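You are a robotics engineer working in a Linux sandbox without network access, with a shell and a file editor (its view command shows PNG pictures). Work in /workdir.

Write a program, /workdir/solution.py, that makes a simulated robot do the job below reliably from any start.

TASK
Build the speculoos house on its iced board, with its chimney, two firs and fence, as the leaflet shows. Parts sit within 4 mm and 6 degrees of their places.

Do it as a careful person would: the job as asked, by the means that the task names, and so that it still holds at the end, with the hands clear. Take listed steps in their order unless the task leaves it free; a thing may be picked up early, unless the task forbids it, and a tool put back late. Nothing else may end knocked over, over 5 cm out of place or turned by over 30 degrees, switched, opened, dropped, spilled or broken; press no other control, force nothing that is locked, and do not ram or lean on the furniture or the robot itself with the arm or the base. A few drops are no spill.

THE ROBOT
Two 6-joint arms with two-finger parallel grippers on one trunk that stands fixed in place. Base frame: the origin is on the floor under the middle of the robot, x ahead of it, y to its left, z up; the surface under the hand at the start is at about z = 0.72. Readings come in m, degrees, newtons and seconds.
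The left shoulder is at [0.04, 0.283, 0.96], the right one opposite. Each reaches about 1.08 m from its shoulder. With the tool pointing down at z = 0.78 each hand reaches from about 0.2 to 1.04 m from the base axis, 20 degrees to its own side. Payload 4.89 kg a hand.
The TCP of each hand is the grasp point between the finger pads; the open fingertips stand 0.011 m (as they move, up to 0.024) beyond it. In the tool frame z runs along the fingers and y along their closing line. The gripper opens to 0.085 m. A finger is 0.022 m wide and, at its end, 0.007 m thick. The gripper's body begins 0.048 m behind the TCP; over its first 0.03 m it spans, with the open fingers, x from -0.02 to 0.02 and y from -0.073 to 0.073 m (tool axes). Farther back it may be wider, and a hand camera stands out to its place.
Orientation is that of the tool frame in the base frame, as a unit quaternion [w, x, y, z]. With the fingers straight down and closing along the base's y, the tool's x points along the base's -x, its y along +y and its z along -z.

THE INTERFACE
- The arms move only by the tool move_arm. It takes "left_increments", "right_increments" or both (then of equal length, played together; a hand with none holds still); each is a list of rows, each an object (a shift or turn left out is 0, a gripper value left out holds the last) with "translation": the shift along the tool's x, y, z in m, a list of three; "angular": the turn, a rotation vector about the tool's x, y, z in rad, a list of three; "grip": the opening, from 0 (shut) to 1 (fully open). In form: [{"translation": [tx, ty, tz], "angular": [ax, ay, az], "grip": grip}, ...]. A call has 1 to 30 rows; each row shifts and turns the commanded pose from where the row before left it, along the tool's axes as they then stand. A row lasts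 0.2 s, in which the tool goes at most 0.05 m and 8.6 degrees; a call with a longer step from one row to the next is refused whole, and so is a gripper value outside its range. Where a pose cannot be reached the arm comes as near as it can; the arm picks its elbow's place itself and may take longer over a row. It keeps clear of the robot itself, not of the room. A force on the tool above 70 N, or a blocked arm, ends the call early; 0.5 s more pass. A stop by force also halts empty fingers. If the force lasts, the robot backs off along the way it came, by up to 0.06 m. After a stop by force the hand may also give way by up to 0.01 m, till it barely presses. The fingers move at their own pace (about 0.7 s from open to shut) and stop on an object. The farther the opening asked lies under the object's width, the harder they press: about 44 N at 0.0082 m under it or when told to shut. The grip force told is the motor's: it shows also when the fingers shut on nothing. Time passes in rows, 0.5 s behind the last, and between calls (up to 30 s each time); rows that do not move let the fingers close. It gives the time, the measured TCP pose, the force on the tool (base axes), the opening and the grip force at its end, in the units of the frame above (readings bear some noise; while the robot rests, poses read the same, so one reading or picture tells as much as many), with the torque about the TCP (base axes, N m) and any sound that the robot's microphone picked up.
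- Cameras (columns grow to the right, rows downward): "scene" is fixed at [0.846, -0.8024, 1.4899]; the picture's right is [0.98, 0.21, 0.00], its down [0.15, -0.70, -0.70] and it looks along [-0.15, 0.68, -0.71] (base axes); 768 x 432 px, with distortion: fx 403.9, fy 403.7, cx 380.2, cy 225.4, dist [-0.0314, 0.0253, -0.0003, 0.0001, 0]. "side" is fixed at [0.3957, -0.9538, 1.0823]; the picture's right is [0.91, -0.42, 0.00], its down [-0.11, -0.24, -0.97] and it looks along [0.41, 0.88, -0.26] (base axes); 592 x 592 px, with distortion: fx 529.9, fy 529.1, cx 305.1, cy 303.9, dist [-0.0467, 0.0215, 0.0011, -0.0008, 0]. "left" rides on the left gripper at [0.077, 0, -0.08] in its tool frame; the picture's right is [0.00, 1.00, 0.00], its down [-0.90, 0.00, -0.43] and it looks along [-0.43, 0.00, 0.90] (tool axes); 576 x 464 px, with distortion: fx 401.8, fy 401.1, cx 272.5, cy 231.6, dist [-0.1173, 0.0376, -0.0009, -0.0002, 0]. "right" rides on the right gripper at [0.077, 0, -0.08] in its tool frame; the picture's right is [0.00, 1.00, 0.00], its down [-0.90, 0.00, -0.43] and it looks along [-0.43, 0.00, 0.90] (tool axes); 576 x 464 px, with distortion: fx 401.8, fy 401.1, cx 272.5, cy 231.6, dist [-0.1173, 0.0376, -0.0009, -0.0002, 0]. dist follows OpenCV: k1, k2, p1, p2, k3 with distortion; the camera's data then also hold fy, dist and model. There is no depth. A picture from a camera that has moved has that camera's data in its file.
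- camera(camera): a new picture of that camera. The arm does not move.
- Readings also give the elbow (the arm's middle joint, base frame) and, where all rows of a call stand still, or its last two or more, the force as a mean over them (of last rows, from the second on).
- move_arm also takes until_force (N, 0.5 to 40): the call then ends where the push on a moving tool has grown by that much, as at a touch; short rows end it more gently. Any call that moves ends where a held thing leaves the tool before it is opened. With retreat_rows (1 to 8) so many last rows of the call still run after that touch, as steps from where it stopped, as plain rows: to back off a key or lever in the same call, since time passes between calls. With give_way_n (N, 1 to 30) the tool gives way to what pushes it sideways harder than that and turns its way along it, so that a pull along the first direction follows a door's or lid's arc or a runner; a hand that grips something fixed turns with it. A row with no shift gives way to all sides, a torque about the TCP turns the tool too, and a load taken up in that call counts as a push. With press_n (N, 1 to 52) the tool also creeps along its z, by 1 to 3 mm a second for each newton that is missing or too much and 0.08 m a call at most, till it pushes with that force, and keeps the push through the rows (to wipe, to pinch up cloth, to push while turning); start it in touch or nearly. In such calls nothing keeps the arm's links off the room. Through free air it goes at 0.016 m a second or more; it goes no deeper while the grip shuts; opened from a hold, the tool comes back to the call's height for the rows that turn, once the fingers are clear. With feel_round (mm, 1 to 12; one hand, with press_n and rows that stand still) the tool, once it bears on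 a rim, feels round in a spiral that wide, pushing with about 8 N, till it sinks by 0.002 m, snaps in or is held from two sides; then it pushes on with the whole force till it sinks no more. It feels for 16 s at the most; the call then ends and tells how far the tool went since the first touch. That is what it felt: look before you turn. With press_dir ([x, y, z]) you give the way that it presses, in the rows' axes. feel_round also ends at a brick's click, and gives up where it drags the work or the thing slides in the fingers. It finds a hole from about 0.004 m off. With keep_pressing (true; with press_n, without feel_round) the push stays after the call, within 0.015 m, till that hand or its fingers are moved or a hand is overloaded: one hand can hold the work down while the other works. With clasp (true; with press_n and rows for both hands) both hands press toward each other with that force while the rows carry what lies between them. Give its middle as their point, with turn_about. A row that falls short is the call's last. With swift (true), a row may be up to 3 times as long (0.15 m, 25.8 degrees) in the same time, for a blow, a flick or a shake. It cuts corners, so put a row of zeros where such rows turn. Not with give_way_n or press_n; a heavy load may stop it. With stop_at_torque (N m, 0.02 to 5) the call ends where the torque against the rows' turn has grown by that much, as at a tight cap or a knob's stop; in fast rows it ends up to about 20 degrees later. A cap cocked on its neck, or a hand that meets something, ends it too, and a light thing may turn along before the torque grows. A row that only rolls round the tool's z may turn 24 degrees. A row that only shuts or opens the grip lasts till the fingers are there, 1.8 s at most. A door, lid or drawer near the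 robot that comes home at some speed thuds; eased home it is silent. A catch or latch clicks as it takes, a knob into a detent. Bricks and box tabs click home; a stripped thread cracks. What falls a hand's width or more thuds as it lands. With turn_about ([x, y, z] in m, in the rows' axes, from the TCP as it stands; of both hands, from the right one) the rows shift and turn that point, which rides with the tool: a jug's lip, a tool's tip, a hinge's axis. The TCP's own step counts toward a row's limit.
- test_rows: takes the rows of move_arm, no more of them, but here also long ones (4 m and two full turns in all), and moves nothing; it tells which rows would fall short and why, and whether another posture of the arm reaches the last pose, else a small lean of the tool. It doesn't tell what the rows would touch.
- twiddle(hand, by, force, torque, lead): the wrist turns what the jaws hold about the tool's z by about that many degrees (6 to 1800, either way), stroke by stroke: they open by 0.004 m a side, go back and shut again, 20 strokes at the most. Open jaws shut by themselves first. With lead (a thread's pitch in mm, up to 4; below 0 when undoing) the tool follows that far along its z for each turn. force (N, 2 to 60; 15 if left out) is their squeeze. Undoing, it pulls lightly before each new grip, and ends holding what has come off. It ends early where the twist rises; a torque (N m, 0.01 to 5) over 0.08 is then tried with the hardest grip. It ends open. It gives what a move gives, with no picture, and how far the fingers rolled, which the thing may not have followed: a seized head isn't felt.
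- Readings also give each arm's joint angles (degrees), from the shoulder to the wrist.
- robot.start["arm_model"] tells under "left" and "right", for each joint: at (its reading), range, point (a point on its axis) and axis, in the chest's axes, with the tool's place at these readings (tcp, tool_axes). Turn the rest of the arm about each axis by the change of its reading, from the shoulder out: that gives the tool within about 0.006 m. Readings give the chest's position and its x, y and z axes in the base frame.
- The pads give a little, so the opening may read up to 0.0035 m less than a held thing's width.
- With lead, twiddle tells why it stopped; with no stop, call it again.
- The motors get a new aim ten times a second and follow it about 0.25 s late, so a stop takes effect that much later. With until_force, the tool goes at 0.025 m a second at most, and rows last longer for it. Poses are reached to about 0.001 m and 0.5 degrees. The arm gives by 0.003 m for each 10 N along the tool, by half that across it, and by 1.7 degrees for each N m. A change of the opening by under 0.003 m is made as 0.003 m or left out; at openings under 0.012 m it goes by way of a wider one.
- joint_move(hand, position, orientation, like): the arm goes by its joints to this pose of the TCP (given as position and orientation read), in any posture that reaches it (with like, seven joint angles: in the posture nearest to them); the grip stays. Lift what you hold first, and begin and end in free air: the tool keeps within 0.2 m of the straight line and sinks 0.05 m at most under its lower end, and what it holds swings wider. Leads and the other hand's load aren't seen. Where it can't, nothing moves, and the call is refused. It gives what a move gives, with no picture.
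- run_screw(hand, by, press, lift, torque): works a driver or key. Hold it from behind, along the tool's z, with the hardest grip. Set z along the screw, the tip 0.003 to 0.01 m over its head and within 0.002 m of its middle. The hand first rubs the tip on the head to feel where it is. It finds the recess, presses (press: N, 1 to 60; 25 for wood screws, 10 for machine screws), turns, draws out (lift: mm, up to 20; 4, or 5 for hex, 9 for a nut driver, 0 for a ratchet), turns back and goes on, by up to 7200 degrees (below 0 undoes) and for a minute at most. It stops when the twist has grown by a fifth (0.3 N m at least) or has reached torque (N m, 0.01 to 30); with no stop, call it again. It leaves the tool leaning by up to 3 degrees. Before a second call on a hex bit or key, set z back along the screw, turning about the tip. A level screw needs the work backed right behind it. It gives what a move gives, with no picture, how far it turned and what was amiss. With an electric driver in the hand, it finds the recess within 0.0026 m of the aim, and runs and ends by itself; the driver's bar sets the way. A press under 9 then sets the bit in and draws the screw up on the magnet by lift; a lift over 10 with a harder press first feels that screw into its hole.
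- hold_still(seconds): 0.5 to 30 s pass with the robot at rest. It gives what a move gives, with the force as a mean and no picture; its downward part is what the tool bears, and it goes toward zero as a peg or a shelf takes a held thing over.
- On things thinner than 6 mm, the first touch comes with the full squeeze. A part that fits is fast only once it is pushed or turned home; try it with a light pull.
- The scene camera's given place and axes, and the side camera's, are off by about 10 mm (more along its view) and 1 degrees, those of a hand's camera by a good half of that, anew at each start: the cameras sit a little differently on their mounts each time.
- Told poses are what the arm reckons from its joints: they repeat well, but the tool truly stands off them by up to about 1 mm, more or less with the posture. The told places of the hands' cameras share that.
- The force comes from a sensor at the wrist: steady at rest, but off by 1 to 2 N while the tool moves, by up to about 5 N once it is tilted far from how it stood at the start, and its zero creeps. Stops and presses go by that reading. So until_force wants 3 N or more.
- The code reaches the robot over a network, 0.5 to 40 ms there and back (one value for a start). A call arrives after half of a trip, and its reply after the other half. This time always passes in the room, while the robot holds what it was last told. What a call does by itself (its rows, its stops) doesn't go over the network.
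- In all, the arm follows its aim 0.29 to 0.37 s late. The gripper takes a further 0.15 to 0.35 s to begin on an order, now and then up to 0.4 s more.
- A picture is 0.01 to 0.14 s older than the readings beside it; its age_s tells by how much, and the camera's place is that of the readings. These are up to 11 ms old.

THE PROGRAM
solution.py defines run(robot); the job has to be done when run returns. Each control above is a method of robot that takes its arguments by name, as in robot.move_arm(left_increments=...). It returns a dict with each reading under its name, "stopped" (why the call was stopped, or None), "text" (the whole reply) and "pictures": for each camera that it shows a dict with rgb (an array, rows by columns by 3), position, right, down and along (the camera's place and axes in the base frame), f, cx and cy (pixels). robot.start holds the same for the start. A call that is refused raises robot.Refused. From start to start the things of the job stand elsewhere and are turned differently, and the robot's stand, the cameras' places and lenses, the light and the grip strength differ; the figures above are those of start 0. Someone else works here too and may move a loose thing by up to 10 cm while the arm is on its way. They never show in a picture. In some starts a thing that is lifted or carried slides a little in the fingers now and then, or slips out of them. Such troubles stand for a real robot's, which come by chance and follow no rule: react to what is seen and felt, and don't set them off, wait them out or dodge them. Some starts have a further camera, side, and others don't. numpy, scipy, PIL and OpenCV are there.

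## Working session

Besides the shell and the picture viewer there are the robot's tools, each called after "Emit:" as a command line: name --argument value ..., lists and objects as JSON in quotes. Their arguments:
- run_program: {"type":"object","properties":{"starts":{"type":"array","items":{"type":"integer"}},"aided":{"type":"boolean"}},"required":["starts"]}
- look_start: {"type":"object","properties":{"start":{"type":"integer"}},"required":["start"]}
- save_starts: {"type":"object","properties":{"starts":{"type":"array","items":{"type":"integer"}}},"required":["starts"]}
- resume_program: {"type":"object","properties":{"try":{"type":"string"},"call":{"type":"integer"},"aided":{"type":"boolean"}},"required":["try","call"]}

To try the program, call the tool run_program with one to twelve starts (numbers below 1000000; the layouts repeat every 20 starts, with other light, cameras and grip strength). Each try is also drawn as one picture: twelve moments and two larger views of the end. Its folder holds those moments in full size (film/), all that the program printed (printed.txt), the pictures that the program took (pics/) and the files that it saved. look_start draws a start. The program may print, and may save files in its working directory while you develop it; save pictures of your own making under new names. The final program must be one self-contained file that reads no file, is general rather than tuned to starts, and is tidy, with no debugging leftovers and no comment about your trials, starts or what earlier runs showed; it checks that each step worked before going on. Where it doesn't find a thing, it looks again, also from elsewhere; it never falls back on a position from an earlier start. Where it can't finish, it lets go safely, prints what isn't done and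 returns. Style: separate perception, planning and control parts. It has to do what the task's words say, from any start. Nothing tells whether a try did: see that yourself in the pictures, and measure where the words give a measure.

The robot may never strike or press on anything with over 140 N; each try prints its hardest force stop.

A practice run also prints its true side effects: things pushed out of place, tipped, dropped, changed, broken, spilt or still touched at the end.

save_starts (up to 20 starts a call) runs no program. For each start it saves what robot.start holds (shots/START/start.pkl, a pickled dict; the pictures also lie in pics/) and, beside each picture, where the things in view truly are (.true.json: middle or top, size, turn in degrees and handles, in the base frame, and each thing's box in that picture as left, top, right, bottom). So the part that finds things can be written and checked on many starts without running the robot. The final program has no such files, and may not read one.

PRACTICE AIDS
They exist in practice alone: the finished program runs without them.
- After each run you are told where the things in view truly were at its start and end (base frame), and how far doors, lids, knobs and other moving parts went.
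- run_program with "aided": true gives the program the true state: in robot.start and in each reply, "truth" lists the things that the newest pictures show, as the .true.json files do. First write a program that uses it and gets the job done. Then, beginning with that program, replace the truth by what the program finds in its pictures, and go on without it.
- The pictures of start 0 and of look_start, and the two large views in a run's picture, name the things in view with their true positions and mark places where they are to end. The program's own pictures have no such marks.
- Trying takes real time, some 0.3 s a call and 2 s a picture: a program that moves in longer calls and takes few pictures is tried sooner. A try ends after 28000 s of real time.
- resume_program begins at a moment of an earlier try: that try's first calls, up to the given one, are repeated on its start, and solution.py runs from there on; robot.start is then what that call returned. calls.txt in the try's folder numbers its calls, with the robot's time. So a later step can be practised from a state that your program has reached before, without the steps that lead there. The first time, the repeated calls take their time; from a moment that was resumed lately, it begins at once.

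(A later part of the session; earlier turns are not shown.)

```bash
cd /workdir; cat src/00_head.py src/10_geometry.py src/20_kit.py
```

```text
"""Builds the speculoos house on its iced board, in the order of the leaflet.

The file has five parts: geometry (solids and the drawings of the kit), perception (finding and measuring things
with the hand cameras), planning (reach, clearance, grasps and paths), control (guarded moves and grips) and the job.
Lengths are in metres, except in the drawings, which are in millimetres.
"""
import itertools
from collections import namedtuple
from functools import cached_property, lru_cache

import cv2
import numpy as np
from scipy.spatial.transform import Rotation

MM = 1e-3
UP = np.array([0.0, 0.0, 1.0])
HANDS = ("left", "right")


# ======================================================================================================================
# Geometry
# ======================================================================================================================

def frame(rotation=np.eye(3), position=(0, 0, 0)):
    pose = np.eye(4)
    pose[:3, :3], pose[:3, 3] = rotation, position
    return pose


def shift(vector):
    return frame(position=vector)


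def mm(x=0.0, y=0.0, z=0.0):
    """A shift given in millimetres."""
    return shift((x * MM, y * MM, z * MM))


def turn(axis, degrees):
    c, s = np.cos(np.radians(degrees)), np.sin(np.radians(degrees))
    i, j = {"x": (1, 2), "y": (2, 0), "z": (0, 1)}[axis]
    pose = np.eye(4)
    pose[i, i], pose[i, j], pose[j, i], pose[j, j] = c, -s, s, c
    return pose


def inverse(pose):
    return frame(pose[:3, :3].T, -pose[:3, :3].T @ pose[:3, 3])


def apply(pose, points):
    return points @ pose[:3, :3].T + pose[:3, 3]


def twist(step):
    """The pose given by a shift and a rotation vector."""
    return frame(Rotation.from_rotvec(step[3:6]).as_matrix(), step[:3])


def untwist(pose):
    return np.r_[pose[:3, 3], Rotation.from_matrix(pose[:3, :3]).as_rotvec()]


def apart(a, b):
    """Distance and angle (degrees) between two poses."""
    step = untwist(inverse(a) @ b)
    return np.linalg.norm(step[:3]), np.degrees(np.linalg.norm(step[3:]))


def raised(pose, height):
    return shift(UP * height) @ pose


def heading(pose):
    return np.degrees(np.arctan2(pose[1, 0], pose[0, 0]))


def levelled(pose):
    return shift(pose[:3, 3]) @ turn("z", heading(pose))


def swung(pose, pivot, rotation):
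    """A pose turned about a point by a rotation vector, both in the base frame."""
    return shift(pivot) @ twist(np.r_[0, 0, 0, rotation]) @ shift(-pivot) @ pose


def line(start, end, stride):
    """Poses on the straight way to another pose, at most a stride (m) and 8 degrees apart."""
    step = untwist(inverse(start) @ end)
    count = int(np.ceil(max(np.linalg.norm(step[:3]) / stride, np.degrees(np.linalg.norm(step[3:])) / 8, 1) - 1e-6))
    return [start @ twist(step * (i + 1) / count) for i in range(count)]


def unit(vectors):
    return vectors / (np.linalg.norm(vectors, axis=-1, keepdims=True) + 1e-12)


def mirrored(half):
    """A whole outline from its right half, which runs upward."""
    return list(half) + [(-x, z) for x, z in reversed(half) if x]


def oblong(x0, x1, z0, z1):
    return [(x1, z0), (x1, z1), (x0, z1), (x0, z0)]


def counter_clockwise(drawn):
    """A drawn outline (mm) in metres, running counter-clockwise."""
    outline = np.array(drawn, float) * MM
    following = np.roll(outline, -1, axis=0)
    return outline[::-1] if np.sum(outline[:, 0] * following[:, 1] - outline[:, 1] * following[:, 0]) < 0 else outline


def along_outline(outline, spacing):
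    """Points along a closed counter-clockwise outline, with the outward normal at each."""
    points, normals = [], []
    for a, b in zip(outline, np.roll(outline, -1, axis=0)):
        count = max(1, int(round(np.linalg.norm(b - a) / spacing)))
        points.append(a + np.outer((np.arange(count) + 0.5) / count, b - a))
        normals.append(np.tile(unit(np.array([b[1] - a[1], a[0] - b[0]])), (count, 1)))
    return np.concatenate(points), np.concatenate(normals)


def lifted(flat, y):
    """Points of the x-z plane as points in space."""
    return np.column_stack([flat[:, 0], np.broadcast_to(y, len(flat)), flat[:, 1]])


class Prism:
    """An outline in the x-z plane (mm), drawn out along y, at a place in its body's frame.

    It has a colour only if its edges stand out in pictures.
    """

    def __init__(self, outline, thickness, colour=None, place=np.eye(4)):
        self.outline = outline = counter_clockwise(outline)
        self.half, self.colour, self.place, self.from_body = thickness * MM / 2, colour, place, inverse(place)
        (x0, z0), (x1, z1) = outline.min(0), outline.max(0)
        self.low, self.high = np.array([x0, -self.half, z0]), np.array([x1, self.half, z1])
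        self.is_box = len(outline) == 4 and len(np.unique(outline[:, 0])) == len(np.unique(outline[:, 1])) == 2
        if not self.is_box:
            self.cell = 0.25 * MM
            self.origin = outline.min(0) - 4 * MM
            size = np.ceil((outline.max(0) + 4 * MM - self.origin) / self.cell).astype(int) + 1
            mask = np.zeros(size[::-1], np.uint8)
            cv2.fillPoly(mask, [np.round((outline - self.origin) / self.cell * 16).astype(np.int32)], 1, shift=4)
            outer, inner = (cv2.distanceTransform(m, cv2.DIST_L2, cv2.DIST_MASK_PRECISE) for m in (1 - mask, mask))
            self.field = (outer - inner + mask) * self.cell

    def local_distance(self, points):
        """Signed distance from points in the prism's own frame."""
        if self.is_box:
            beyond = np.maximum(self.low - points, points - self.high)
            return np.linalg.norm(np.maximum(beyond, 0), axis=-1) + np.minimum(beyond.max(-1), 0)
        cells = (points[..., ::2] - self.origin) / self.cell
        kept = np.clip(cells, 0, np.array(self.field.shape[::-1]) - 1)
        index = np.round(kept).astype(int)
        flat = self.field[index[..., 1], index[..., 0]] + np.linalg.norm(cells - kept, axis=-1) * self.cell
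        across = np.abs(points[..., 1]) - self.half
        return np.hypot(np.maximum(flat, 0), np.maximum(across, 0)) + np.minimum(np.maximum(flat, across), 0)

    def hides(self, eye, points, margin):
        """Which points (body frame) the prism, grown by a margin, hides from an eye."""
        eye, points = apply(self.from_body, eye), apply(self.from_body, points)
        rays = points - eye
        rays[np.abs(rays) < 1e-9] = 1e-9
        ends = (self.low - margin - eye) / rays, (self.high + margin - eye) / rays
        enter = np.maximum(np.minimum(*ends).max(1), 0)
        leave = np.minimum(np.maximum(*ends).min(1), 1 - 1.5 * MM / np.linalg.norm(rays, axis=1))
        hit = enter < leave
        if not self.is_box and hit.any():
            steps = enter[hit, None] + (leave - enter)[hit, None] * np.linspace(0.02, 0.98, 20)
            hit[hit] = self.local_distance(eye + rays[hit, None] * steps[..., None]).min(1) < margin + 1e-6
        return hit

    def edges(self, spacing):
        """Points on the edges (body frame), each with the normals of the two faces that meet there."""
        flat, normals = along_outline(self.outline, spacing)
        rows = [(lifted(flat, side * self.half), lifted(normals, 0), np.tile([0.0, side, 0.0], (len(flat), 1)))
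                for side in (-1, 1)]
        sides = along_outline(self.outline, 1.0)[1]
        count = max(2, int(round(2 * self.half / spacing)))
        ys = ((np.arange(count) + 0.5) / count * 2 - 1) * self.half * 0.85
        for corner, before, after in zip(self.outline, np.roll(sides, 1, axis=0), sides):
            if before[0] * after[1] - before[1] * after[0] > 0.3:
                rows.append(tuple(lifted(np.tile(v, (count, 1)), y) for v, y in ((corner, ys), (before, 0), (after, 0))))
        points, first, second = (np.concatenate(column) for column in zip(*rows))
        return apply(self.place, points), first @ self.place[:3, :3].T, second @ self.place[:3, :3].T

    def faces(self, spacing, inset=0.0):
        """Points spread over the faces (body frame), with their normals."""
        def spread(low, high):
            count = max(1, int(round((high - low) / spacing)))
            return low + (np.arange(count) + 0.5) / count * (high - low)
        grid = np.array(list(itertools.product(spread(self.low[0], self.high[0]), spread(self.low[2], self.high[2]))))
        grid = grid[self.local_distance(lifted(grid, 0)) < -min(inset, 0.9 * self.half)]
        rim, normals = along_outline(self.outline, spacing)
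        rows = [(lifted(grid, side * self.half), np.tile([0.0, side, 0.0], (len(grid), 1))) for side in (-1, 1)]
        rows += [(lifted(rim, y), lifted(normals, 0)) for y in spread(-self.half, self.half)]
        points, normals = (np.concatenate(column) for column in zip(*rows))
        return apply(self.place, points), normals @ self.place[:3, :3].T


def block(x, y, z, colour=None):
    """A box, given by its three ranges in millimetres."""
    return Prism(oblong(*x, *z), y[1] - y[0], colour, mm(y=(y[0] + y[1]) / 2))


class Shape:
    """A rigid body: prisms, and flat patches on them.

    A patch is an outline, a colour and a place at which it faces -y. One without colour is a gap in the biscuit's brown.
    """

    def __init__(self, prisms, patches=()):
        self.prisms, self.patches = prisms, patches
        corners = np.concatenate([apply(p.place, lifted(p.outline, side * p.half)) for p in prisms for side in (-1, 1)])
        self.corners, self.low, self.high = corners, corners.min(0), corners.max(0)
        self.middle, self.radius = (self.low + self.high) / 2, np.linalg.norm(self.high - self.low) / 2

    @lru_cache(maxsize=None)
    def hull_points(self, spacing=4 * MM):
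        """Points all over the surface, for clearance checks."""
        return np.concatenate([self.corners] + [p.edges(spacing)[0] for p in self.prisms]
                              + [p.faces(2 * spacing)[0] for p in self.prisms])

    def distance(self, points, limit=0.03):
        """The least distance from any of the points (body frame), or the limit."""
        points = points[np.all((points > self.low - limit) & (points < self.high + limit), axis=1)]
        if not len(points):
            return limit
        return min(limit, self.distances(points).min())

    def distances(self, points):
        return np.min([p.local_distance(apply(p.from_body, points)) for p in self.prisms], axis=0)

    def hides(self, eye, points, margin):
        hidden = np.zeros(len(points), bool)
        for prism in self.prisms:
            hidden |= prism.hides(eye, points, margin)
        return hidden


class Thing:
    """A shape at a pose in the base frame. A part that is built in has a seat: its pose in the board's frame."""

    def __init__(self, kind, pose, shape=None):
        self.kind, self.shape, self.pose, self.seat = kind, shape or SHAPES[kind], pose, None

    @property
    def centre(self):
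        return apply(self.pose, self.shape.middle)


# The kit. Upright parts have their origin in the middle of their foot, x along them and z up. A roof half has its
# origin under its middle and x toward its eave. The board and the racks have theirs in the middle of their tops.

PLATE = 7.0
PITCH = 42.0
BOARD_HEIGHT, RACK_HEIGHT = 12.0, 9.0
KNOB_X, KNOB_WIDTH, KNOB_TOP = 12.0, 24.0, 25.0
HOOK_CORNER = (65.7, 64.3)
FACING_UP = turn("x", -90)
LEAFLET_FACE = turn("y", 27.8) @ turn("z", -90)


def plate(half_outline, patches):
    """A flat biscuit with the same patches on both faces."""
    both = [(outline, colour, turn("z", angle) @ mm(y=-PLATE / 2)) for outline, colour in patches for angle in (0, 180)]
    return Shape([Prism(mirrored(half_outline), PLATE, "biscuit")], both)


def window(half_width, low, high):
    return oblong(-half_width, half_width, low, high), None


def rails(x, y, half_length, height):
    return [block((x - half_length, x + half_length), (y + side * 6.5 - 2.5, y + side * 6.5 + 2.5), (0, height))
            for side in (-1, 1)]


def board_shape():
    prisms = [block((-160, 160), (-105, 105), (-BOARD_HEIGHT, 0))]
    for x, y, rail, stop in ((0, -12, 33, 61), (0, 68, 33, 61), (62, -78, 36, 37), (-62, -78, 36, 37)):
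        prisms += rails(x, y, rail, 11)
        prisms += [block((x + s * (stop + 2.5) - 2.5, x + s * (stop + 2.5) + 2.5), (y - 9, y + 9), (0, 11))
                   for s in (-1, 1)]
    for x, y in FIR_SOCKETS:
        prisms.append(block((x - 22, x + 22), (y - 14, y + 14), (0, 11)))
    ring = np.array([(np.cos(a), np.sin(a)) for a in np.radians(np.arange(0, 360, 30))]) * 6.0
    sweets = [(ring + (x, y), colour, mm(z=0.6) @ FACING_UP) for x, y, colour in SWEETS]
    return Shape(prisms, [(oblong(-159.8, 159.8, -104.8, 104.8), "white", mm(z=-0.5) @ FACING_UP)] + sweets)


def rack_shape(width, slots):
    prisms = [block((-width / 2, width / 2), (-135, 135), (-RACK_HEIGHT, 0), "wood")]
    for kind, x, y, half_length in slots:
        prisms += rails(x, y, half_length, 14)
    return Shape(prisms)


FIR_SOCKETS = ((118, 30), (-118, 0))
SWEETS = ((3, -34, "red"), (-3, -51, "yellow"), (3, -68, "green"), (-3, -85, "red"))
RACK_SLOTS = {
    "wall rack": (("fence", -46, -100, 34), ("fence", 46, -100, 34), ("side wall", 0, -45, 60), ("side wall", 0, 5, 60),
                  ("door gable", 0, 55, 60), ("window gable", 0, 105, 60)),
    "roof rack": (("forked fir", -55, -50, 20), ("forked fir", -55, 0, 20),
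                  ("pointed fir", -55, 50, 20), ("pointed fir", -55, 100, 20)),
}
GABLE = [(58.5, 0), (60, 1.5), (60, 40.5), (76.3, 62.6), (76.5, 66), (71.9, 70.1), HOOK_CORNER, (48.6, 79.7),
         (47, 76.8), (47, 36), (39, 36), (39, 85.3), (37.3, 89.9), (0, 123.5)]
FIR = [(14, 0), (15.5, 1.5), (15.5, 13.6), (31.5, 15.8), (18, 37.2), (25, 37.3), (13, 58.5), (17.5, 58.7)]
NEEDLES = [([(side * x, z) for x, z in outline], "green") for side in (-1, 1) for outline in (
    [(8, 18.5), (25.3, 18.5), (14, 35), (8, 35)], [(8, 40.3), (20.3, 40.3), (10, 56), (8, 56)])]
DOOR = mirrored([(14.5, 9), (14.5, 40), (13.2, 46), (9.8, 50.8), (5.2, 53.7), (0, 54.6)])

SHAPES = {
    "board": board_shape(),
    "wall rack": rack_shape(190, RACK_SLOTS["wall rack"]),
    "roof rack": rack_shape(220, RACK_SLOTS["roof rack"]),
    "leaflet": Shape([Prism([(0, 0), (190, 0), (190, 100), (140, 266)], 420)],
                     [(oblong(-210, 210, 1, 298), "white", LEAFLET_FACE)]),
    "door gable": plate(GABLE, [(DOOR, None), window(8.7, 74.5, 91.5)]),
    "window gable": plate(GABLE, [window(16, 40, 70)]),
    "side wall": plate([(34.5, 0), (36, 2.5), (36, 37), (44, 37), (44, 2.5), (45.5, 0), (56, 0), (56, 77)],
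                       [window(18.3, 28, 55.3)]),
    "fence": plate([(34.5, 0), (36, 1.5), (36, 30), (27, 40), (18, 30), (9, 40), (0, 30)], []),
    "forked fir": plate(FIR + [(8, 74), (5.5, 74), (4, 71.5), (4, 35)], NEEDLES),
    "pointed fir": plate([(4, 36.2), (4, 2.5), (5.5, 0)] + FIR + [(0, 88)], NEEDLES),
    "roof": Shape([block((-43.5, 43.5), (-58, 58), (0, PLATE), "biscuit"),
                   block((KNOB_X - 12, KNOB_X + 12), (-12, 12), (PLATE, KNOB_TOP), "pink")]),
    "chimney": Shape([Prism(mirrored([(0, 14.6), (16.2, 0), (18, 0), (18, 40)]), 22, "biscuit"),
                      block((-18, 18), (-11, 11), (40, 44), "white")]),
}

BLOCKS = ("roof", "chimney")

HOUSE = mm(y=28)
ROOF_PLACE = mm(HOOK_CORNER[0], 0, HOOK_CORNER[1]) @ turn("y", PITCH) @ mm(x=-43.5)
STEPS = (
    ("door gable", [mm(y=-12)]),
    ("window gable", [mm(y=68)]),
    ("side wall", [HOUSE @ mm(x=side * 43) @ turn("z", 90) for side in (-1, 1)]),
    ("roof", [HOUSE @ turn("z", angle) @ ROOF_PLACE for angle in (0, 180)]),
    ("chimney", [HOUSE @ mm(z=118.3)]),
    ("forked fir", [mm(x, y) for x, y in FIR_SOCKETS]),
    ("pointed fir", [mm(x, y) @ turn("z", 90) for x, y in FIR_SOCKETS]),
    ("fence", [mm(side * 62, -78) for side in (-1, 1)]),
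)


# The hand, in the tool's frame.

POINTING_DOWN = turn("y", 180)
CAMERA_MOUNT = frame(np.array([[0, 1, 0], [-0.9026, 0, -0.4305], [-0.4305, 0, 0.9026]]).T, (0.077, 0, -0.08))
FULL_OPENING = 85.0


def finger_reach(opening):
    """How far the fingertips stand beyond the TCP at an opening (both mm)."""
    return 24.3 - 13.3 * (max(opening - 15, 0) / 70) ** 2.3


@lru_cache(maxsize=None)
def hand_shape(opening):
    """The gripper with its camera at an opening (mm)."""
    inner, tip = opening / 2, finger_reach(opening)
    knuckle_y, knuckle_z = np.interp(opening, (7, 25, 85), (63, 66, 69)), np.interp(opening, (7, 25, 85), (-67, -71, -88))
    finger = [(inner + 6, tip - 6), (inner + 13.5, tip - 6), (inner + 13.5, tip - 38), (inner + 6, tip - 38)]
    link = [(inner, tip - 38), (inner + 15, tip - 39), (inner + 30, tip - 45), (knuckle_y, knuckle_z + 3),
            (knuckle_y - 2, knuckle_z - 7), (40, -90), (5, -82), (6, -65)]
    pad = [(11, tip - 38), (11, tip - 4), (9.5, tip - 1.2), (7, tip)]
    prisms = [Prism(mirrored([(43, -100), (43, -78), (22, -48)]), 40, None, turn("z", 90)),
              block((-55, -30), (-19, 19), (-123, -83)),
              Prism([(63, -93), (83, -83), (98, -107), (77, -116), (36, -128), (36, -114), (68, -103)], 30),
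              Prism([(39 * np.cos(a), 39 * np.sin(a)) for a in np.radians(np.arange(0, 360, 30))], 110, None,
                    mm(z=-155) @ turn("x", 90))]
    for side in (90, -90):
        prisms += [Prism(finger, 15, None, turn("z", side)), Prism(link, 32, None, turn("z", side)),
                   Prism(mirrored(pad), 7, None, mm(y=np.sign(side) * (inner + 3.5)))]
    return Shape(prisms)
```

```bash
cd /workdir; cat src/30_views.py src/35_fit.py src/40_search.py src/45_scene.py
```

```text
# ======================================================================================================================
# Perception
# ======================================================================================================================

COLOURS = ("other", "table", "white", "biscuit", "wood", "pink", "red", "yellow", "green")
TABLE_TINT = np.exp([-0.2, 0.0, 0.137])


def classify(rgb):
    """The index in COLOURS for each pixel of a white-balanced picture."""
    hue, saturation, value = cv2.split(cv2.cvtColor(rgb, cv2.COLOR_RGB2HSV))
    hue = (hue + 60) % 360 - 60
    browner = 27 + 5.5 * saturation - np.clip((70 - value) / 8, 0, 5)
    lit = value > 28
    rules = {
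        "table": (hue > 180) & (hue < 213) & (saturation > 0.17) & (value > 45),
        "white": (saturation < 0.15) & (value > 70),
        "biscuit": (hue > 14) & (hue < browner) & (saturation > 0.4) & lit,
        "wood": (hue >= browner) & (hue < 39.5) & (saturation > 0.25) & lit,
        "pink": (hue > -35) & (hue < 12) & (saturation >= 0.15) & (saturation < 0.36) & (value > 60),
        "red": (hue > -25) & (hue < 12) & (saturation >= 0.36) & lit,
        "yellow": (hue >= 39.5) & (hue < 60) & (saturation > 0.4) & lit,
        "green": (hue > 75) & (hue < 165) & (saturation > 0.35) & lit,
    }
    return np.select(list(rules.values()), [COLOURS.index(name) for name in rules]).astype(np.uint8)


def pick_pixels(image, pixels, interpolation=cv2.INTER_NEAREST):
    """The picture's values at a two-dimensional array of pixel positions."""
    return cv2.remap(image, pixels.astype(np.float32), None, interpolation, borderMode=cv2.BORDER_REPLICATE)


class Camera:
    """What is learnt about a hand camera: its colour cast, and how it sits on its mount."""

    def __init__(self):
        self.cast, self.mount = None, np.eye(4)

    def balanced(self, rgb):
        """A picture without the cast, which is told once from the table's colour."""
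        rgb = rgb.astype(np.float32)
        if self.cast is None:
            pixels = cv2.blur(rgb, (5, 5)).reshape(-1, 3) + 1
            tints = pixels / pixels[:, 1:2]
            blueness = np.log(tints[:, 2] / tints[:, 0])
            table = (blueness > 0.12) & (blueness < 0.6) & (pixels[:, 1] > 60)
            if table.mean() < 0.1:
                return rgb
            self.cast = (np.median(tints[table], axis=0) / TABLE_TINT).astype(np.float32)
        return rgb / self.cast


class View:
    """A picture of a hand camera, with the pose and the opening (mm) of the hand that took it."""

    def __init__(self, picture, camera, tool, opening):
        self.camera, self.tool = camera, tool
        self.rgb = camera.balanced(np.asarray(picture["rgb"]))
        self.labels = classify(cv2.GaussianBlur(self.rgb, (0, 0), 0.6))
        axes = np.column_stack([picture[name] for name in ("right", "down", "along")])
        self.told = frame(Rotation.from_matrix(axes).as_matrix(), picture["position"])
        self.focal = np.array([picture["f"], picture.get("fy", picture["f"])])
        self.centre, self.distortion = np.array([picture["cx"], picture["cy"]]), picture.get("dist", np.zeros(5))
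        self.hand = hand_shape(round(opening))

    @property
    def pose(self):
        return self.told @ self.camera.mount

    def project(self, points, pose=None):
        """Pixel positions of points in the base frame; far outside for those that the lens does not take in."""
        local = apply(inverse(self.pose if pose is None else pose), points)
        x, y = np.moveaxis(local[..., :2] / np.maximum(local[..., 2:], 1e-4), -1, 0)
        k1, k2, p1, p2, k3 = self.distortion
        square = np.minimum(x * x + y * y, 1.5)
        radial = 1 + square * (k1 + square * (k2 + square * k3))
        bent = (x * radial + 2 * p1 * x * y + p2 * (square + 2 * x * x),
                y * radial + 2 * p2 * x * y + p1 * (square + 2 * y * y))
        return np.stack(bent, axis=-1) * self.focal + self.centre

    @cached_property
    def free(self):
        """A mask of the pixels that show neither the picture's rim nor the hand itself."""
        mask = np.zeros(self.labels.shape, np.uint8)
        mask[3:-3, 3:-3] = 1
        for prism in self.hand.prisms[-6:]:
            outline = np.concatenate([prism.outline, along_outline(prism.outline, 3 * MM)[0]])
            points = np.concatenate([lifted(outline, side * prism.half) for side in (-1, 1)])
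            pixels = self.project(apply(self.tool @ prism.place, points))
            cv2.fillConvexPoly(mask, cv2.convexHull(np.clip(pixels, -3000, 3000).astype(np.int32)), 0)
        return cv2.erode(mask, np.ones((9, 9), np.uint8))

    def unhidden(self, points, things, own=None):
        """Which points lie in the picture with nothing in front of them. A point's own thing hides it only sharply."""
        shown = pick_pixels(self.free, self.project(points)[None])[0] > 0
        eye = self.pose[:3, 3]
        for thing in things:
            if shown.any():
                to_body = inverse(thing.pose)
                margin = -0.4 * MM if thing is own else 1.0 * MM
                shown[shown] = ~thing.shape.hides(apply(to_body, eye), apply(to_body, points[shown]), margin)
        return shown


Contours = namedtuple("Contours", "points first second colours flat")
Matches = namedtuple("Matches", "points pixels normals weights expected")
Fit = namedtuple("Fit", "pose share count")


@lru_cache(maxsize=None)
def contours(kind):
    """The edges by which a kind of thing is measured: those of its prisms, and the rims of its patches."""
    shape = SHAPES[kind]
    spacing = np.clip(np.linalg.norm(shape.high - shape.low) / 70, 1.5 * MM, 5 * MM)
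    rows = [prism.edges(spacing) + (prism.colour, False) for prism in shape.prisms if prism.colour]
    for outline, colour, place in shape.patches:
        flat, outward = along_outline(counter_clockwise(outline), min(spacing, 3 * MM))
        rows.append((apply(place, lifted(flat, 0)), np.tile(-place[:3, 1], (len(flat), 1)),
                     lifted(outward if colour else -outward, 0) @ place[:3, :3].T, colour or "biscuit", True))
    points, first, second, colours, flat = zip(*rows)
    counts = [len(p) for p in points]
    return Contours(np.concatenate(points), np.concatenate(first), np.concatenate(second),
                    np.repeat([COLOURS.index(c) for c in colours], counts), np.repeat(flat, counts))


def step_response(profiles, lengths, middle, window):
    """For each offset within the window: the mean of a profile before it, less the mean behind it."""
    sums = np.cumsum(np.pad(profiles, ((0, 0), (1, 0))), axis=1)
    at = np.tile(np.arange(middle - window, middle + window + 1), (len(profiles), 1))
    before, here, behind = (np.take_along_axis(sums, at + side * lengths[:, None], axis=1) for side in (-1, 0, 1))
    return (2 * here - before - behind) / lengths[:, None]


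def sharpen(view, pixels, normals):
    """Edge positions to a fraction of a pixel, and the contrast at each."""
    offsets = np.arange(-3.5, 3.6, 0.5)
    colours = pick_pixels(view.rgb, pixels[:, None] + normals[:, None] * offsets[:, None], cv2.INTER_LINEAR)
    change = colours[:, -4:].mean(1) - colours[:, :4].mean(1)
    slopes = np.einsum("nkc,nc->nk", colours[:, 2:] - colours[:, :-2], unit(change))
    slopes = np.maximum(slopes - 0.35 * slopes.max(1, keepdims=True), 0) + 1e-6
    return pixels + normals * (slopes @ offsets[1:-1] / slopes.sum(1))[:, None], np.linalg.norm(change, axis=1)


def match_edges(view, thing, others, slack):
    """Looks across each visible edge of a thing, as far as the slack, for the place where its colour ends."""
    edges = contours(thing.kind)
    toward = apply(inverse(thing.pose), view.pose[:3, 3]) - edges.points
    first, second = (np.sum(normals * unit(toward), axis=1) for normals in (edges.first, edges.second))
    crease = ~edges.flat & (first > 0.1) & (second > 0.1)
    used = np.where(edges.flat, first > 0.3, (first > 0) != (second > 0)) | (crease & (slack < 2.1 * MM))
    used[used] = view.unhidden(apply(thing.pose, edges.points[used]), [thing] + others, thing)
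    if used.sum() < 4:
        return None
    points, first, second, colours, flat = (column[used] for column in edges)
    crease, scale = crease[used], view.focal[0] / np.linalg.norm(toward[used], axis=1)
    pixels, ahead, outside = (view.project(apply(thing.pose, points + MM * step))
                              for step in (0, unit(np.cross(first, second)), second + first * ~flat[:, None]))
    normals = unit(ahead - pixels)[:, ::-1] * (1, -1)
    normals *= np.sign(np.sum((outside - pixels) * normals, axis=1) + 1e-9)[:, None]

    window = int(np.clip(slack * np.median(scale), 3, 60))
    lengths = np.clip(3 * MM * scale, 3, 10).astype(int)
    lines = pixels[:, None] + normals[:, None] * (np.arange(-window - 10, window + 10) + 0.5)[:, None]
    own = pick_pixels(view.labels, lines) == colours[:, None]
    response = step_response(own.astype(float), lengths, window + 10, window)
    shading = step_response(pick_pixels(view.rgb, lines)[..., 0] / 12, np.full(len(own), 3), window + 10, window)
    within = own[:, 8:-8].mean(1) > 0.9
    response[crease] = np.abs(shading[crease]) * within[crease, None]
    best = np.argmax(response - 0.3 * np.linspace(-1, 1, 2 * window + 1) ** 2, axis=1)
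    found = response[np.arange(len(best)), best] > 0.6
    places, contrast = sharpen(view, pixels + normals * (best - window)[:, None], normals)
    clear = pick_pixels(view.free, places[None])[0] > 0
    found &= clear
    weights = np.where(crease, 0.7, 1.0) / (0.4 + 8 / (contrast + 1))
    return Matches(points[found], places[found], normals[found], weights[found],
                   found.sum() + np.sum(~found & ~crease & ~within & clear))


def fit(thing, views, others, spread, slack, calibrate=False):
    """The pose at which a thing's edges meet those in the views.

    The spread tells how far the thing may be from its present pose along and about its own axes (mm, degrees), and
    the slack how far its edges are looked for. With calibrate, the mount of the views' camera is fitted too.
    """
    spread = np.r_[np.array(spread[:3]) * MM, np.radians(spread[3:])]
    if calibrate:
        spread = np.r_[spread, [6 * MM] * 3, np.radians([1.0] * 3)]
    step, pairs = np.zeros(len(spread)), []

    def misses(at):
        pose = thing.pose @ twist(at[:6])
        return np.concatenate([
            np.sum((view.project(apply(pose, m.points), view.told @ twist(at[6:]) if calibrate else None) - m.pixels)
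                   * m.normals, axis=1) for view, m in pairs])

    for reach in (slack, slack, max(slack / 2, 2 * MM), max(slack / 4, 2 * MM), 1.5 * MM, 1 * MM):
        trial = Thing(thing.kind, thing.pose @ twist(step[:6]))
        pairs = [(view, m) for view in views for m in [match_edges(view, trial, others, reach)] if m]
        if sum(len(m.points) for _, m in pairs) < 8:
            return Fit(thing.pose, 0.0, 0)
        weights = np.concatenate([m.weights for _, m in pairs])
        base = misses(step)
        slopes = np.column_stack([(misses(step + 1e-5 * axis) - base) / 1e-5 for axis in np.eye(len(step))]) * spread
        change = np.zeros(len(step))
        for scale in np.geomspace(max(np.percentile(np.abs(base), 90), 0.7), 0.7, 8):
            trust = weights ** 2 / (1 + ((base + slopes @ change) / scale) ** 2)
            change = -np.linalg.solve(slopes.T @ (slopes * trust[:, None]) + np.eye(len(step)),
                                      slopes.T @ (base * trust) + step / spread)
        step = step + change * spread
        if calibrate:
            views[0].camera.mount = twist(step[6:])
    count = int(np.sum(np.abs(misses(step)) < 1.5))
    return Fit(thing.pose @ twist(step[:6]), count / float(sum(m.expected for _, m in pairs)), count)


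def silhouette(outline, height, colours, inset, around=None):
    """Template groups for a flat outline (mm) at a height: its colours just within it, and not just outside it."""
    outline = counter_clockwise(outline)
    girth = np.linalg.norm(outline - np.roll(outline, 1, axis=0), axis=1).sum()
    rim, outward = along_outline(outline, girth / 40)
    return [(rim - outward * inset * MM, height, colours, 1.0),
            (rim + outward * inset * MM, height, around or colours, -1.0)]


@lru_cache(maxsize=None)
def template(kind):
    """How a thing looks from above: groups of (points, height in mm, colours, weight). Below 0, the colours are barred."""
    shape = SHAPES[kind]
    footprint = oblong(*(shape.low[0] / MM, shape.high[0] / MM, shape.low[1] / MM, shape.high[1] / MM))
    if kind == "board":
        sweets = [(np.array([(x, y)]) * MM, 0, (colour,), 0.12) for x, y, colour in SWEETS]
        return silhouette(footprint, 0, ("white",), 7) + sweets
    if kind in RACK_SLOTS:
        tops = [(np.array([(x + dx, y) for dx in (-6, 6)]) * MM, SHAPES[part].high[2] / MM - 12, ("biscuit", "green"), 0.15)
                for part, x, y, _ in RACK_SLOTS[kind]]
        return silhouette(footprint, 0, ("wood", "biscuit"), 7, ("wood",)) + tops
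    if kind == "roof":
        knob = silhouette(oblong(KNOB_X - 12, KNOB_X + 12, -12, 12), KNOB_TOP, ("pink",), 5)
        return silhouette(footprint, PLATE, ("biscuit",), 5) + [(points[::3], *rest) for points, *rest in knob]
    if kind == "chimney":
        return silhouette(footprint, 44, ("white",), 4) + [(np.zeros((1, 2)), 20, ("biscuit", "white"), 0.3)]
    if kind == "leaflet":
        def row(up, across):
            points = apply(LEAFLET_FACE, np.array([(x, 0, up) for x in across]) * MM)
            return points[:, :2], points[0, 2] / MM, ("white",)
        groups = [row(-10, range(-200, 201, 25)) + (-1.0,)]
        for up in (10, 60, 110):
            groups += [row(up, range(-200, 201, 25)) + (0.5,), row(up, (-222, 222)) + (-0.3,)]
        return groups
    return silhouette(shape.prisms[0].outline / MM, PLATE, ("biscuit", "green"), 2.5)


class Map:
    """A grid over a stretch of the table, on which the views are read at any height."""

    def __init__(self, views, low, high, cell):
        self.views, self.low, self.cell = views, np.array(low), cell
        self.grid = np.stack(np.meshgrid(*(np.arange(a, b, cell) for a, b in zip(low, high))), axis=-1)

    def evidence(self, height, colours):
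        """From 1, where all views show one of the colours at that height, to -1, where none does; 0 where unseen."""
        points = np.dstack([self.grid, np.full(self.grid.shape[:2], height)])
        total, seen = np.zeros((2,) + self.grid.shape[:2], np.float32)
        for view in self.views:
            pixels = view.project(points)
            free = pick_pixels(view.free, pixels)
            total += free * (2.0 * np.isin(pick_pixels(view.labels, pixels), [COLOURS.index(c) for c in colours]) - 1)
            seen += free
        return total / np.maximum(seen, 1)


def search(kind, views, low, high, height, yaws=None, count=3):
    """The most likely poses of a thing at a height between two corners, as (score, pose). A plate is sought lying flat."""
    groups = template(kind)
    radius = max(np.linalg.norm(points, axis=1).max() for points, *_ in groups)
    cell = float(np.clip(radius / 25, 2 * MM, 5 * MM))
    margin = int(radius / cell) + 2
    area = Map(views, np.array(low) - margin * cell, np.array(high) + margin * cell, cell)
    layers = [area.evidence(height + z * MM, colours) * (weight / len(points)) for points, z, colours, weight in groups]
    rows, columns = np.array(area.grid.shape[:2]) - 2 * margin
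    best, best_yaw = np.full((2, rows, columns), -np.inf, np.float32)
    for yaw in np.arange(0, 360, np.clip(np.degrees(2 * cell / radius), 4, 10)) if yaws is None else yaws:
        score = np.zeros((rows, columns), np.float32)
        for layer, (points, *_) in zip(layers, groups):
            for x, y in np.round(points @ turn("z", yaw)[:2, :2].T / cell).astype(int) + margin:
                score += layer[y:y + rows, x:x + columns]
        best_yaw[score > best] = yaw
        best = np.maximum(best, score)
    found = []
    for _ in range(count):
        y, x = np.unravel_index(np.argmax(best), best.shape)
        pose = shift((*area.grid[y + margin, x + margin], height)) @ turn("z", best_yaw[y, x])
        found.append((best[y, x] / sum(abs(weight) for *_, weight in groups), pose))
        cv2.circle(best, (int(x), int(y)), int(0.6 * radius / cell), -9.0, -1)
    return found


# How far a thing may be from where it is believed to be, along and about its own axes (mm, degrees).
ON_TABLE = (10, 10, 1, 0.1, 0.1, 4)
IN_GROOVE = (6, 4, 1, 1.0, 0.5, 3)
LYING_LOOSE = (10, 10, 6, 8, 8, 10)
IN_FINGERS = (4, 0.5, 4, 0.5, 4, 0.5)

WORK_AREA = np.array([(0.33, -0.68), (1.1, 0.6)])
CLOTH_HEIGHTS = {"yellow": 125, "red": 65}


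def convincing(result, share=0.55, count=25):
    return result.share >= share and result.count >= count


class Scene:
    """What is known of the table and the things on it."""

    def __init__(self):
        self.things, self.table, self.board, self.bare_spots = [], 0.72, None, []

    def loose(self, kind):
        return [thing for thing in self.things if thing.kind == kind and thing.seat is None]

    def besides(self, *left_out):
        return [thing for thing in self.things if thing not in left_out]

    def move_board(self, pose):
        self.board.pose = pose
        for thing in self.things:
            if thing.seat is not None:
                thing.pose = pose @ thing.seat

    def best_views(self, thing, views, count=3):
        """The nearest views that show the thing, all from one camera."""
        points = apply(thing.pose, contours(thing.kind).points)
        worth = [view.unhidden(points, []).mean() ** 2 / np.linalg.norm(view.pose[:3, 3] - thing.centre) for view in views]
        ranked = [views[i] for i in np.argsort(worth)[::-1] if worth[i] > 0.3]
        return [view for view in ranked if view.camera is ranked[0].camera][:count]

    def measure(self, thing, views, slack, spread=None):
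        """Fits a thing near its believed pose, without changing the belief."""
        if spread is None:
            spread = LYING_LOOSE if thing.kind in BLOCKS else IN_GROOVE if thing.kind in dict(STEPS) else ON_TABLE
        guess = Thing(thing.kind, levelled(thing.pose) if spread in (ON_TABLE, IN_GROOVE) else thing.pose)
        return fit(guess, views, self.besides(thing), spread, slack)

    def seek(self, kind, views, area=WORK_AREA, missed=None):
        """Searches an area for a further thing of a kind, or for one that is missed. Gives its pose or None."""
        height = {"board": BOARD_HEIGHT, "leaflet": 0, "wall rack": RACK_HEIGHT, "roof rack": RACK_HEIGHT}
        yaws = range(-30, 31, 3) if kind == "leaflet" else None
        known = [t for t in self.besides(missed) if t.kind.split()[-1] == kind.split()[-1]]
        for score, pose in search(kind, views, *area, self.table + height.get(kind, RACK_HEIGHT / 2) * MM, yaws, 4):
            if score < 0.3 or any(apart(t.pose, pose)[0] < 0.5 * t.shape.radius for t in known):
                continue
            thing = Thing(kind, pose)
            chosen = self.best_views(thing, views)
            spread = LYING_LOOSE if kind in BLOCKS else ON_TABLE
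            results = [fit(Thing(kind, pose @ turn("z", angle)), chosen, self.besides(missed), spread, 8 * MM)
                       for angle in ((0, 180) if kind == "board" else (0,))]
            result = max(results, key=lambda r: r.count)
            if convincing(result):
                return result.pose
        return None

    def take_stock(self, views):
        """Adds what the views show of the kit and the leaflet. Gives the kinds that are still missing."""
        behind = np.array([(self.board.centre[0] + 0.09, -0.4), (1.2, 0.4)])
        missing = []
        for kind, count in (("wall rack", 1), ("roof rack", 1), ("roof", 2), ("chimney", 1), ("leaflet", 1)):
            while len(self.loose(kind)) < count:
                pose = self.seek(kind, views, behind if kind == "leaflet" else WORK_AREA)
                if pose is None:
                    missing.append(kind)
                    break
                self.things.append(Thing(kind, pose))
                if kind in RACK_SLOTS:
                    self.fill_rack(self.things[-1], views)
        return missing

    def fill_rack(self, rack, views):
        """Adds the parts that stand in a rack, trying it either way round, and the gables in either order."""
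        others = self.besides(rack)
        chosen = self.best_views(rack, views)

        def tried(pose, names):
            parts = [Thing(names.get(kind, kind), pose @ mm(x, y)) for kind, x, y, _ in RACK_SLOTS[rack.kind]]
            around = others + [Thing(rack.kind, pose)]
            results = [fit(p, chosen, around + [q for q in parts if q is not p], IN_GROOVE, 5 * MM) for p in parts]
            return sum(r.count * r.share for r in results), pose, parts, results
        best = max((tried(rack.pose @ turn("z", angle), {}) for angle in (0, 180)), key=lambda t: t[0])
        if rack.kind == "wall rack":
            swapped = tried(best[1], {"door gable": "window gable", "window gable": "door gable"})
            best = swapped if swapped[0] > 1.03 * best[0] else best
        _, rack.pose, parts, results = best
        for part, result in zip(parts, results):
            if convincing(result):
                part.pose = result.pose
        self.things += parts

    def map_table(self, views):
        """Adds the cloths as obstacles, and notes where the table is bare enough to set a part down."""
        area = Map(views, *(WORK_AREA + [(-0.05, -0.1), (0, 0.15)]), 5 * MM)
        for colour, height in CLOTH_HEIGHTS.items():
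            mask = (area.evidence(self.table + height * MM / 2, (colour,)) > 0.1).astype(np.uint8)
            mask = cv2.morphologyEx(mask, cv2.MORPH_OPEN, np.ones((5, 5), np.uint8))
            for blob in cv2.findContours(mask, cv2.RETR_EXTERNAL, cv2.CHAIN_APPROX_SIMPLE)[0]:
                if cv2.contourArea(blob) * area.cell ** 2 > 0.003:
                    outline = (area.low + cv2.convexHull(blob)[:, 0] * area.cell) / MM
                    prism = Prism(outline, height, None, mm(z=height / 2) @ FACING_UP)
                    self.things.append(Thing("cloth", shift(UP * self.table), Shape([prism])))
        bare = (area.evidence(self.table, ("table",)) > 0.3).astype(np.uint8)
        bare = cv2.morphologyEx(bare, cv2.MORPH_CLOSE, np.ones((3, 3), np.uint8))
        room = cv2.distanceTransform(np.pad(bare, 1), cv2.DIST_L2, 5)[1:-1, 1:-1] * area.cell
        spots = area.grid[::8, ::8][room[::8, ::8] > 0.08]
        self.bare_spots = sorted(spots, key=lambda spot: np.linalg.norm(spot - (0.48, 0)))
```

```bash
cd /workdir; cat src/50_arm.py src/60_plan.py
```

```text
# ======================================================================================================================
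# Planning
# ======================================================================================================================

class Arm:
    """Kinematics of one arm, elbow up. Its own joint angles (rad) are: swing, shoulder, elbow and three of the wrist."""

    LIMITS = np.radians([[-150, 150], [-20, 125], [11, 150], [-100, 110], [17, 163], [-172, 172]])

    def __init__(self, model, chest):
        points, axes = np.array(model["point"]) + chest, np.array(model["axis"])
        across = axes[1]

        def in_plane(a, b):
            return np.linalg.norm(b - a - across * ((b - a) @ across))
        self.base = points[0]
        self.upper, self.fore = in_plane(points[1], points[3]), in_plane(points[3], points[4])
        self.offset = (points[5] - points[0]) @ across
        self.link = abs((points[6] - points[5]) @ axes[5])
        self.tool = abs((np.array(model["tcp"]) + chest - points[5]) @ axes[6])

    def joints(self, pose):
        """The joint angles at a pose of the TCP, however far out it is."""
        along = pose[:3, 2]
        wrist = pose[:3, 3] - along * self.tool - self.base
        swing = np.arctan2(wrist[1], wrist[0]) - np.arcsin(np.clip(self.offset / np.hypot(*wrist[:2]), -1, 1))
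        ahead, across = np.array([np.cos(swing), np.sin(swing), 0]), np.array([-np.sin(swing), np.cos(swing), 0])
        axis = unit(np.cross(along, across))
        out, up = (wrist - axis * self.link) @ ahead, (wrist - axis * self.link)[2]
        elbow = np.arccos(np.clip((out ** 2 + up ** 2 - self.upper ** 2 - self.fore ** 2)
                                  / (2 * self.upper * self.fore), -1, 1))
        shoulder = np.arctan2(up, out) + np.arctan2(self.fore * np.sin(elbow), self.upper + self.fore * np.cos(elbow))
        return np.array([swing, shoulder, elbow, np.arctan2(axis[2], axis @ ahead), np.arccos(along @ across),
                         np.arctan2(axis @ pose[:3, 1], -axis @ pose[:3, 0])])

    def reaches(self, pose, spare=3):
        """Whether all joints keep some degrees from their limits at a pose."""
        return bool(np.all(np.abs(self.joints(pose) - self.LIMITS.mean(1))
                           < np.ptp(self.LIMITS, axis=1) / 2 - np.radians(spare)))

    def layout(self, joints):
        """The pose of the TCP, and balls (x, y, z, radius) that cover the forearm and the wrist."""
        swing, shoulder, elbow, pitch, bend, roll = joints
        ahead, across = np.array([np.cos(swing), np.sin(swing), 0]), np.array([-np.sin(swing), np.cos(swing), 0])

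        def toward(angle):
            return ahead * np.cos(angle) + UP * np.sin(angle)
        middle = self.base + toward(shoulder) * self.upper
        first = middle + toward(shoulder - elbow) * self.fore
        second = first + across * self.offset
        axis = toward(pitch)
        third = second + axis * self.link
        along = across * np.cos(bend) + toward(pitch - np.pi / 2) * np.sin(bend)
        side = np.cross(along, axis)
        x = -axis * np.cos(roll) - side * np.sin(roll)
        pose = frame(np.column_stack([x, np.cross(along, x), along]), third + along * self.tool)
        balls = [np.r_[middle + (first - middle) * t, 0.055] for t in np.linspace(0.3, 1, 5)]
        balls += [np.r_[point, 0.058] for point in ((first + second) / 2, second, third, third + along * 0.04)]
        return pose, np.array(balls)

    def sweep(self, start, end):
        """The poses that the TCP passes as all joints go evenly from one pose to another, one for each row."""
        first, last = self.joints(start), self.joints(end)

        def poses(count):
            return [self.layout(first + (last - first) * t)[0] for t in np.linspace(0, 1, count + 1)]
        probe = poses(12)
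        steps = np.array([apart(a, b) for a, b in zip(probe, probe[1:])]) / (0.04, 7.5)
        return poses(int(np.ceil(12 * steps.max() + 1e-6)))[1:]


Grasp = namedtuple("Grasp", "tool width cost")
Transfer = namedtuple("Transfer", "hand part grasp seat target cost")

GRIP_SPOTS = {
    "door gable": [(0, 100), (15, 92), (-15, 92), (25, 85), (-25, 85)],
    "side wall": [(x, 58) for x in range(-42, 43, 14)],
    "forked fir": [(0, 56)],
    "pointed fir": [(side * x, z) for side in (-1, 1) for x in (17.5, 19.5, 22) for z in (46, 52)],
    "fence": [(x, z) for x in range(-27, 28, 9) for z in (29.5, 32.5)],
    "roof": [(KNOB_X, 22), (KNOB_X, 24)],
    "chimney": [(0, 32)],
}
GRIP_SPOTS["window gable"] = GRIP_SPOTS["door gable"]
PAD_DEPTH = 12.0
STANDOFF = 45.0
TIGHT, ROOMY = 1.8 * MM, 22 * MM


def approach_opening(width):
    return round(width + (11 if width < 10 else 16))


def release_opening(width):
    return round(width + 8)


def backed(tool, distance=STANDOFF):
    """A pose of the tool, drawn back along its fingers (mm)."""
    return tool @ mm(z=-distance)


def between_pads(hold):
    """A part's pose in the tool's frame, once the pads have squared and centred it."""
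    normal = hold[:3, np.argmax(np.abs(hold[1, :2]))]
    hold = swung(hold, np.array([0, 0, PAD_DEPTH * MM]), np.cross(normal, (0, np.sign(normal[1]), 0)))
    middles = np.array([(0, 0, 0), (KNOB_X * MM, 0, 0)])
    return shift((0, -min(apply(hold, middles)[:, 1], key=abs), 0)) @ hold


@lru_cache(maxsize=None)
def grasps(kind):
    """The ways to hold a part: by two opposite faces, with the fingers upright or leaning along these."""
    shape, found = SHAPES[kind], []
    pad = np.array([(x, 0, z) for x in range(-10, 11, 2) for z in range(-13, 24, 2)]) * MM
    sides = (0, 90, 180, 270) if kind in BLOCKS else (0, 180)
    for (x, z), lean, side in itertools.product(GRIP_SPOTS[kind], range(-50, 51, 10), sides):
        tool = mm(x, 0, z) @ turn("z", side) @ turn("y", lean) @ POINTING_DOWN @ mm(z=-PAD_DEPTH)
        width = {"roof": KNOB_WIDTH, "chimney": 36 if side % 180 else 22}.get(kind, PLATE)
        area = 4 * np.sum(shape.distances(apply(tool, pad)) < 0)
        if area > 180 and shape.distance(apply(tool, hand_shape(release_opening(width)).hull_points())) > TIGHT:
            found.append(Grasp(tool, width, abs(lean) + 0.3 * abs(x) + 5000 / area + side % 180 / 6))
    return found


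class Planner:
    """Chooses grasps, viewpoints and ways that the arms reach and that keep clear of the scene."""

    def __init__(self, scene, arms):
        self.scene, self.arms = scene, arms

    def clearance(self, bodies, limit, skip=None, spacing=4 * MM):
        """The least distance from bodies, each a shape and a pose, to the table and the things on it."""
        least = limit
        for shape, pose in bodies:
            points, middle = apply(pose, shape.hull_points(spacing)), apply(pose, shape.middle)
            least = min(least, points[:, 2].min() - self.scene.table)
            for thing in self.scene.besides(skip):
                if np.linalg.norm(thing.centre - middle) < shape.radius + thing.shape.radius + limit:
                    least = min(least, thing.shape.distance(apply(inverse(thing.pose), points), limit),
                                shape.distance(apply(inverse(pose) @ thing.pose, thing.shape.corners), limit))
        return least

    def arm_is_clear(self, hand, tool):
        balls = self.arms[hand].layout(self.arms[hand].joints(tool))[1]
        return all(thing.shape.distance(apply(inverse(thing.pose), balls[:, :3]), 0.08) > balls[:, 3].max() + 0.01
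                   for thing in self.scene.loose("leaflet") + self.scene.loose("cloth"))

    def free_height(self, part, pose):
        """How far a part has to rise from a pose to be free of what surrounds it there."""
        for height in np.arange(0.01, 0.16, 0.004):
            if self.clearance([(part.shape, raised(pose, height))], 0.01, part) > 5.5 * MM:
                return height
        return 0.16

    def within_reach(self, hand, tool, pivot):
        """The pose, tipped about a point toward the arm's base as far as it takes to reach it; or None."""
        arm = self.arms[hand]
        axis = unit(np.cross(pivot - arm.base, UP))
        for angle in np.radians(np.arange(0, 46, 3)):
            tipped = swung(tool, pivot, axis * angle)
            if arm.reaches(tipped, spare=6):
                return tipped
        return None

    def viewpoint(self, hand, target, distance, yaw=0, pitch=0, sideways=0):
        """A pose from which the hand's camera shows a point above its fingers; or None."""
        attitude = turn("z", yaw) @ turn("y", pitch) @ turn("x", sideways) @ POINTING_DOWN
        camera = attitude @ CAMERA_MOUNT
        tool = shift(target - apply(camera, unit(np.array([0, -0.08, 1])) * distance)) @ attitude
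        tool = self.within_reach(hand, tool, np.array(target))
        clear = tool is not None and self.clearance([(hand_shape(FULL_OPENING), tool)], 0.03, None, 0.01) > ROOMY
        return tool if clear and self.arm_is_clear(hand, tool) else None

    def route(self, hand, start, end, opening, part=None, hold=None):
        """A way up from one pose, across, and down to another, as three lists of poses; or None.

        A part that is carried has the pose hold in the tool's frame.
        """
        arm = self.arms[hand]

        def room(tool):
            bodies = [(hand_shape(opening), tool)] + ([(part.shape, tool @ hold)] if part else [])
            return self.clearance(bodies, 1.1 * ROOMY, part, 0.01)

        def ladder(foot):
            rungs, least = [foot], room(foot)
            for height in np.arange(0.025, 0.3, 0.025):
                rung = self.within_reach(hand, raised(foot, height), foot[:3, 3] + UP * height)
                if rung is None or min(room(pose) for pose in line(rungs[-1], rung, 0.013)) < min(least - MM, 4 * MM):
                    break
                rungs.append(rung)
            return rungs

        ups, downs = ladder(start), ladder(end)
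        for level in np.arange(max(start[2, 3], end[2, 3]), 1.35, 0.025):
            up, down = ([rung for rung in rungs if rung[2, 3] < level + 0.013] for rungs in (ups, downs))
            across = arm.sweep(up[-1], down[-1])
            if all(room(pose) > ROOMY and self.arm_is_clear(hand, pose) for pose in [up[-1]] + across):
                return up[1:], across, down[-2::-1]
            if len(up) == len(ups) and len(down) == len(downs):
                break
        return None

    def strain(self, hand, tool, rise):
        """What it costs to work at a pose, to back off from it and to rise from it; None if out of reach."""
        arm = self.arms[hand]
        if not all(arm.reaches(pose) for pose in (tool, backed(tool), raised(tool, rise))):
            return None
        elbow, roll = np.degrees(arm.joints(raised(tool, rise))[[2, 5]])
        return 1.5 * max(0, 35 - elbow) + 0.03 * abs(roll)

    def hand_fits(self, hand, part, tool, grasp, opening, rise):
        """Whether the hand has room at a pose, as it backs off open, and as it rises shut."""
        wide, shut = hand_shape(opening), hand_shape(round(grasp.width))
        bodies = [(wide, backed(tool, d)) for d in (0, STANDOFF / 2, STANDOFF)]
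        bodies += [(shut, raised(tool, h)) for h in np.arange(rise, 0.005, -0.015)]
        return all(self.clearance([body], 0.005, part) > TIGHT for body in bodies) and self.arm_is_clear(hand, tool)

    def transfer(self, parts, targets, hands=HANDS):
        """The easiest way to bring one of the parts to one of the targets, each a seat (or None) and a pose."""
        rises = [self.free_height(parts[0], pose) for _, pose in targets]
        options = []
        for part in parts:
            lift = self.free_height(part, part.pose)
            for hand, grasp in itertools.product(hands, grasps(part.kind)):
                taking = self.strain(hand, part.pose @ grasp.tool, lift)
                crossing = 40 * max(0, part.centre[1] * (1 if hand == "right" else -1))
                for (seat, pose), rise in zip(targets, rises) if taking is not None else ():
                    setting = self.strain(hand, pose @ grasp.tool, rise)
                    if setting is not None:
                        cost = grasp.cost + taking + setting + crossing - 20 * pose[0, 3]
                        options.append((Transfer(hand, part, grasp, seat, pose, cost), lift, rise))
        blocked = set()
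        for option, lift, rise in sorted(options, key=lambda entry: entry[0].cost):
            hand, part, grasp, _, target, _ = option
            take, put = part.pose @ grasp.tool, target @ grasp.tool
            ends = (take, approach_opening(grasp.width), lift), (put, release_opening(grasp.width), rise)
            for tool, opening, height in ends:
                if tool.tobytes() in blocked or not self.hand_fits(hand, part, tool, grasp, opening, height):
                    blocked.add(tool.tobytes())
                    break
            else:
                if self.route(hand, raised(take, lift), raised(put, rise), round(grasp.width), part, inverse(grasp.tool)):
                    return option
        return None

    def seatings(self, kind, seat):
        """The targets for a seat: all parts but the roof halves fit it either way round."""
        turned = [seat @ turn("z", angle) for angle in ((0,) if kind == "roof" else (0, 180))]
        return [(pose, self.scene.board.pose @ pose) for pose in turned]

    def next_move(self, kind, seats):
        """The transfer to the hardest of the seats, while there is a choice of parts; or else one to a stopover."""
        parts = self.scene.loose(kind)
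        direct = [move for seat in seats if parts for move in [self.transfer(parts, self.seatings(kind, seat))] if move]
        if direct or not parts or kind not in BLOCKS:
            return max(direct, key=lambda move: move.cost, default=None)
        part, pose = parts[0], parts[0].pose
        for spot, yaw in itertools.product(self.scene.bare_spots[:12:3], range(0, 360, 45)):
            part.pose = stopover = shift((*spot, self.scene.table)) @ turn("z", yaw)
            onward = self.transfer([part], self.seatings(kind, seats[0]))
            part.pose = pose
            there = onward and self.transfer([part], [(None, stopover)])
            if there:
                return there
        return None
```

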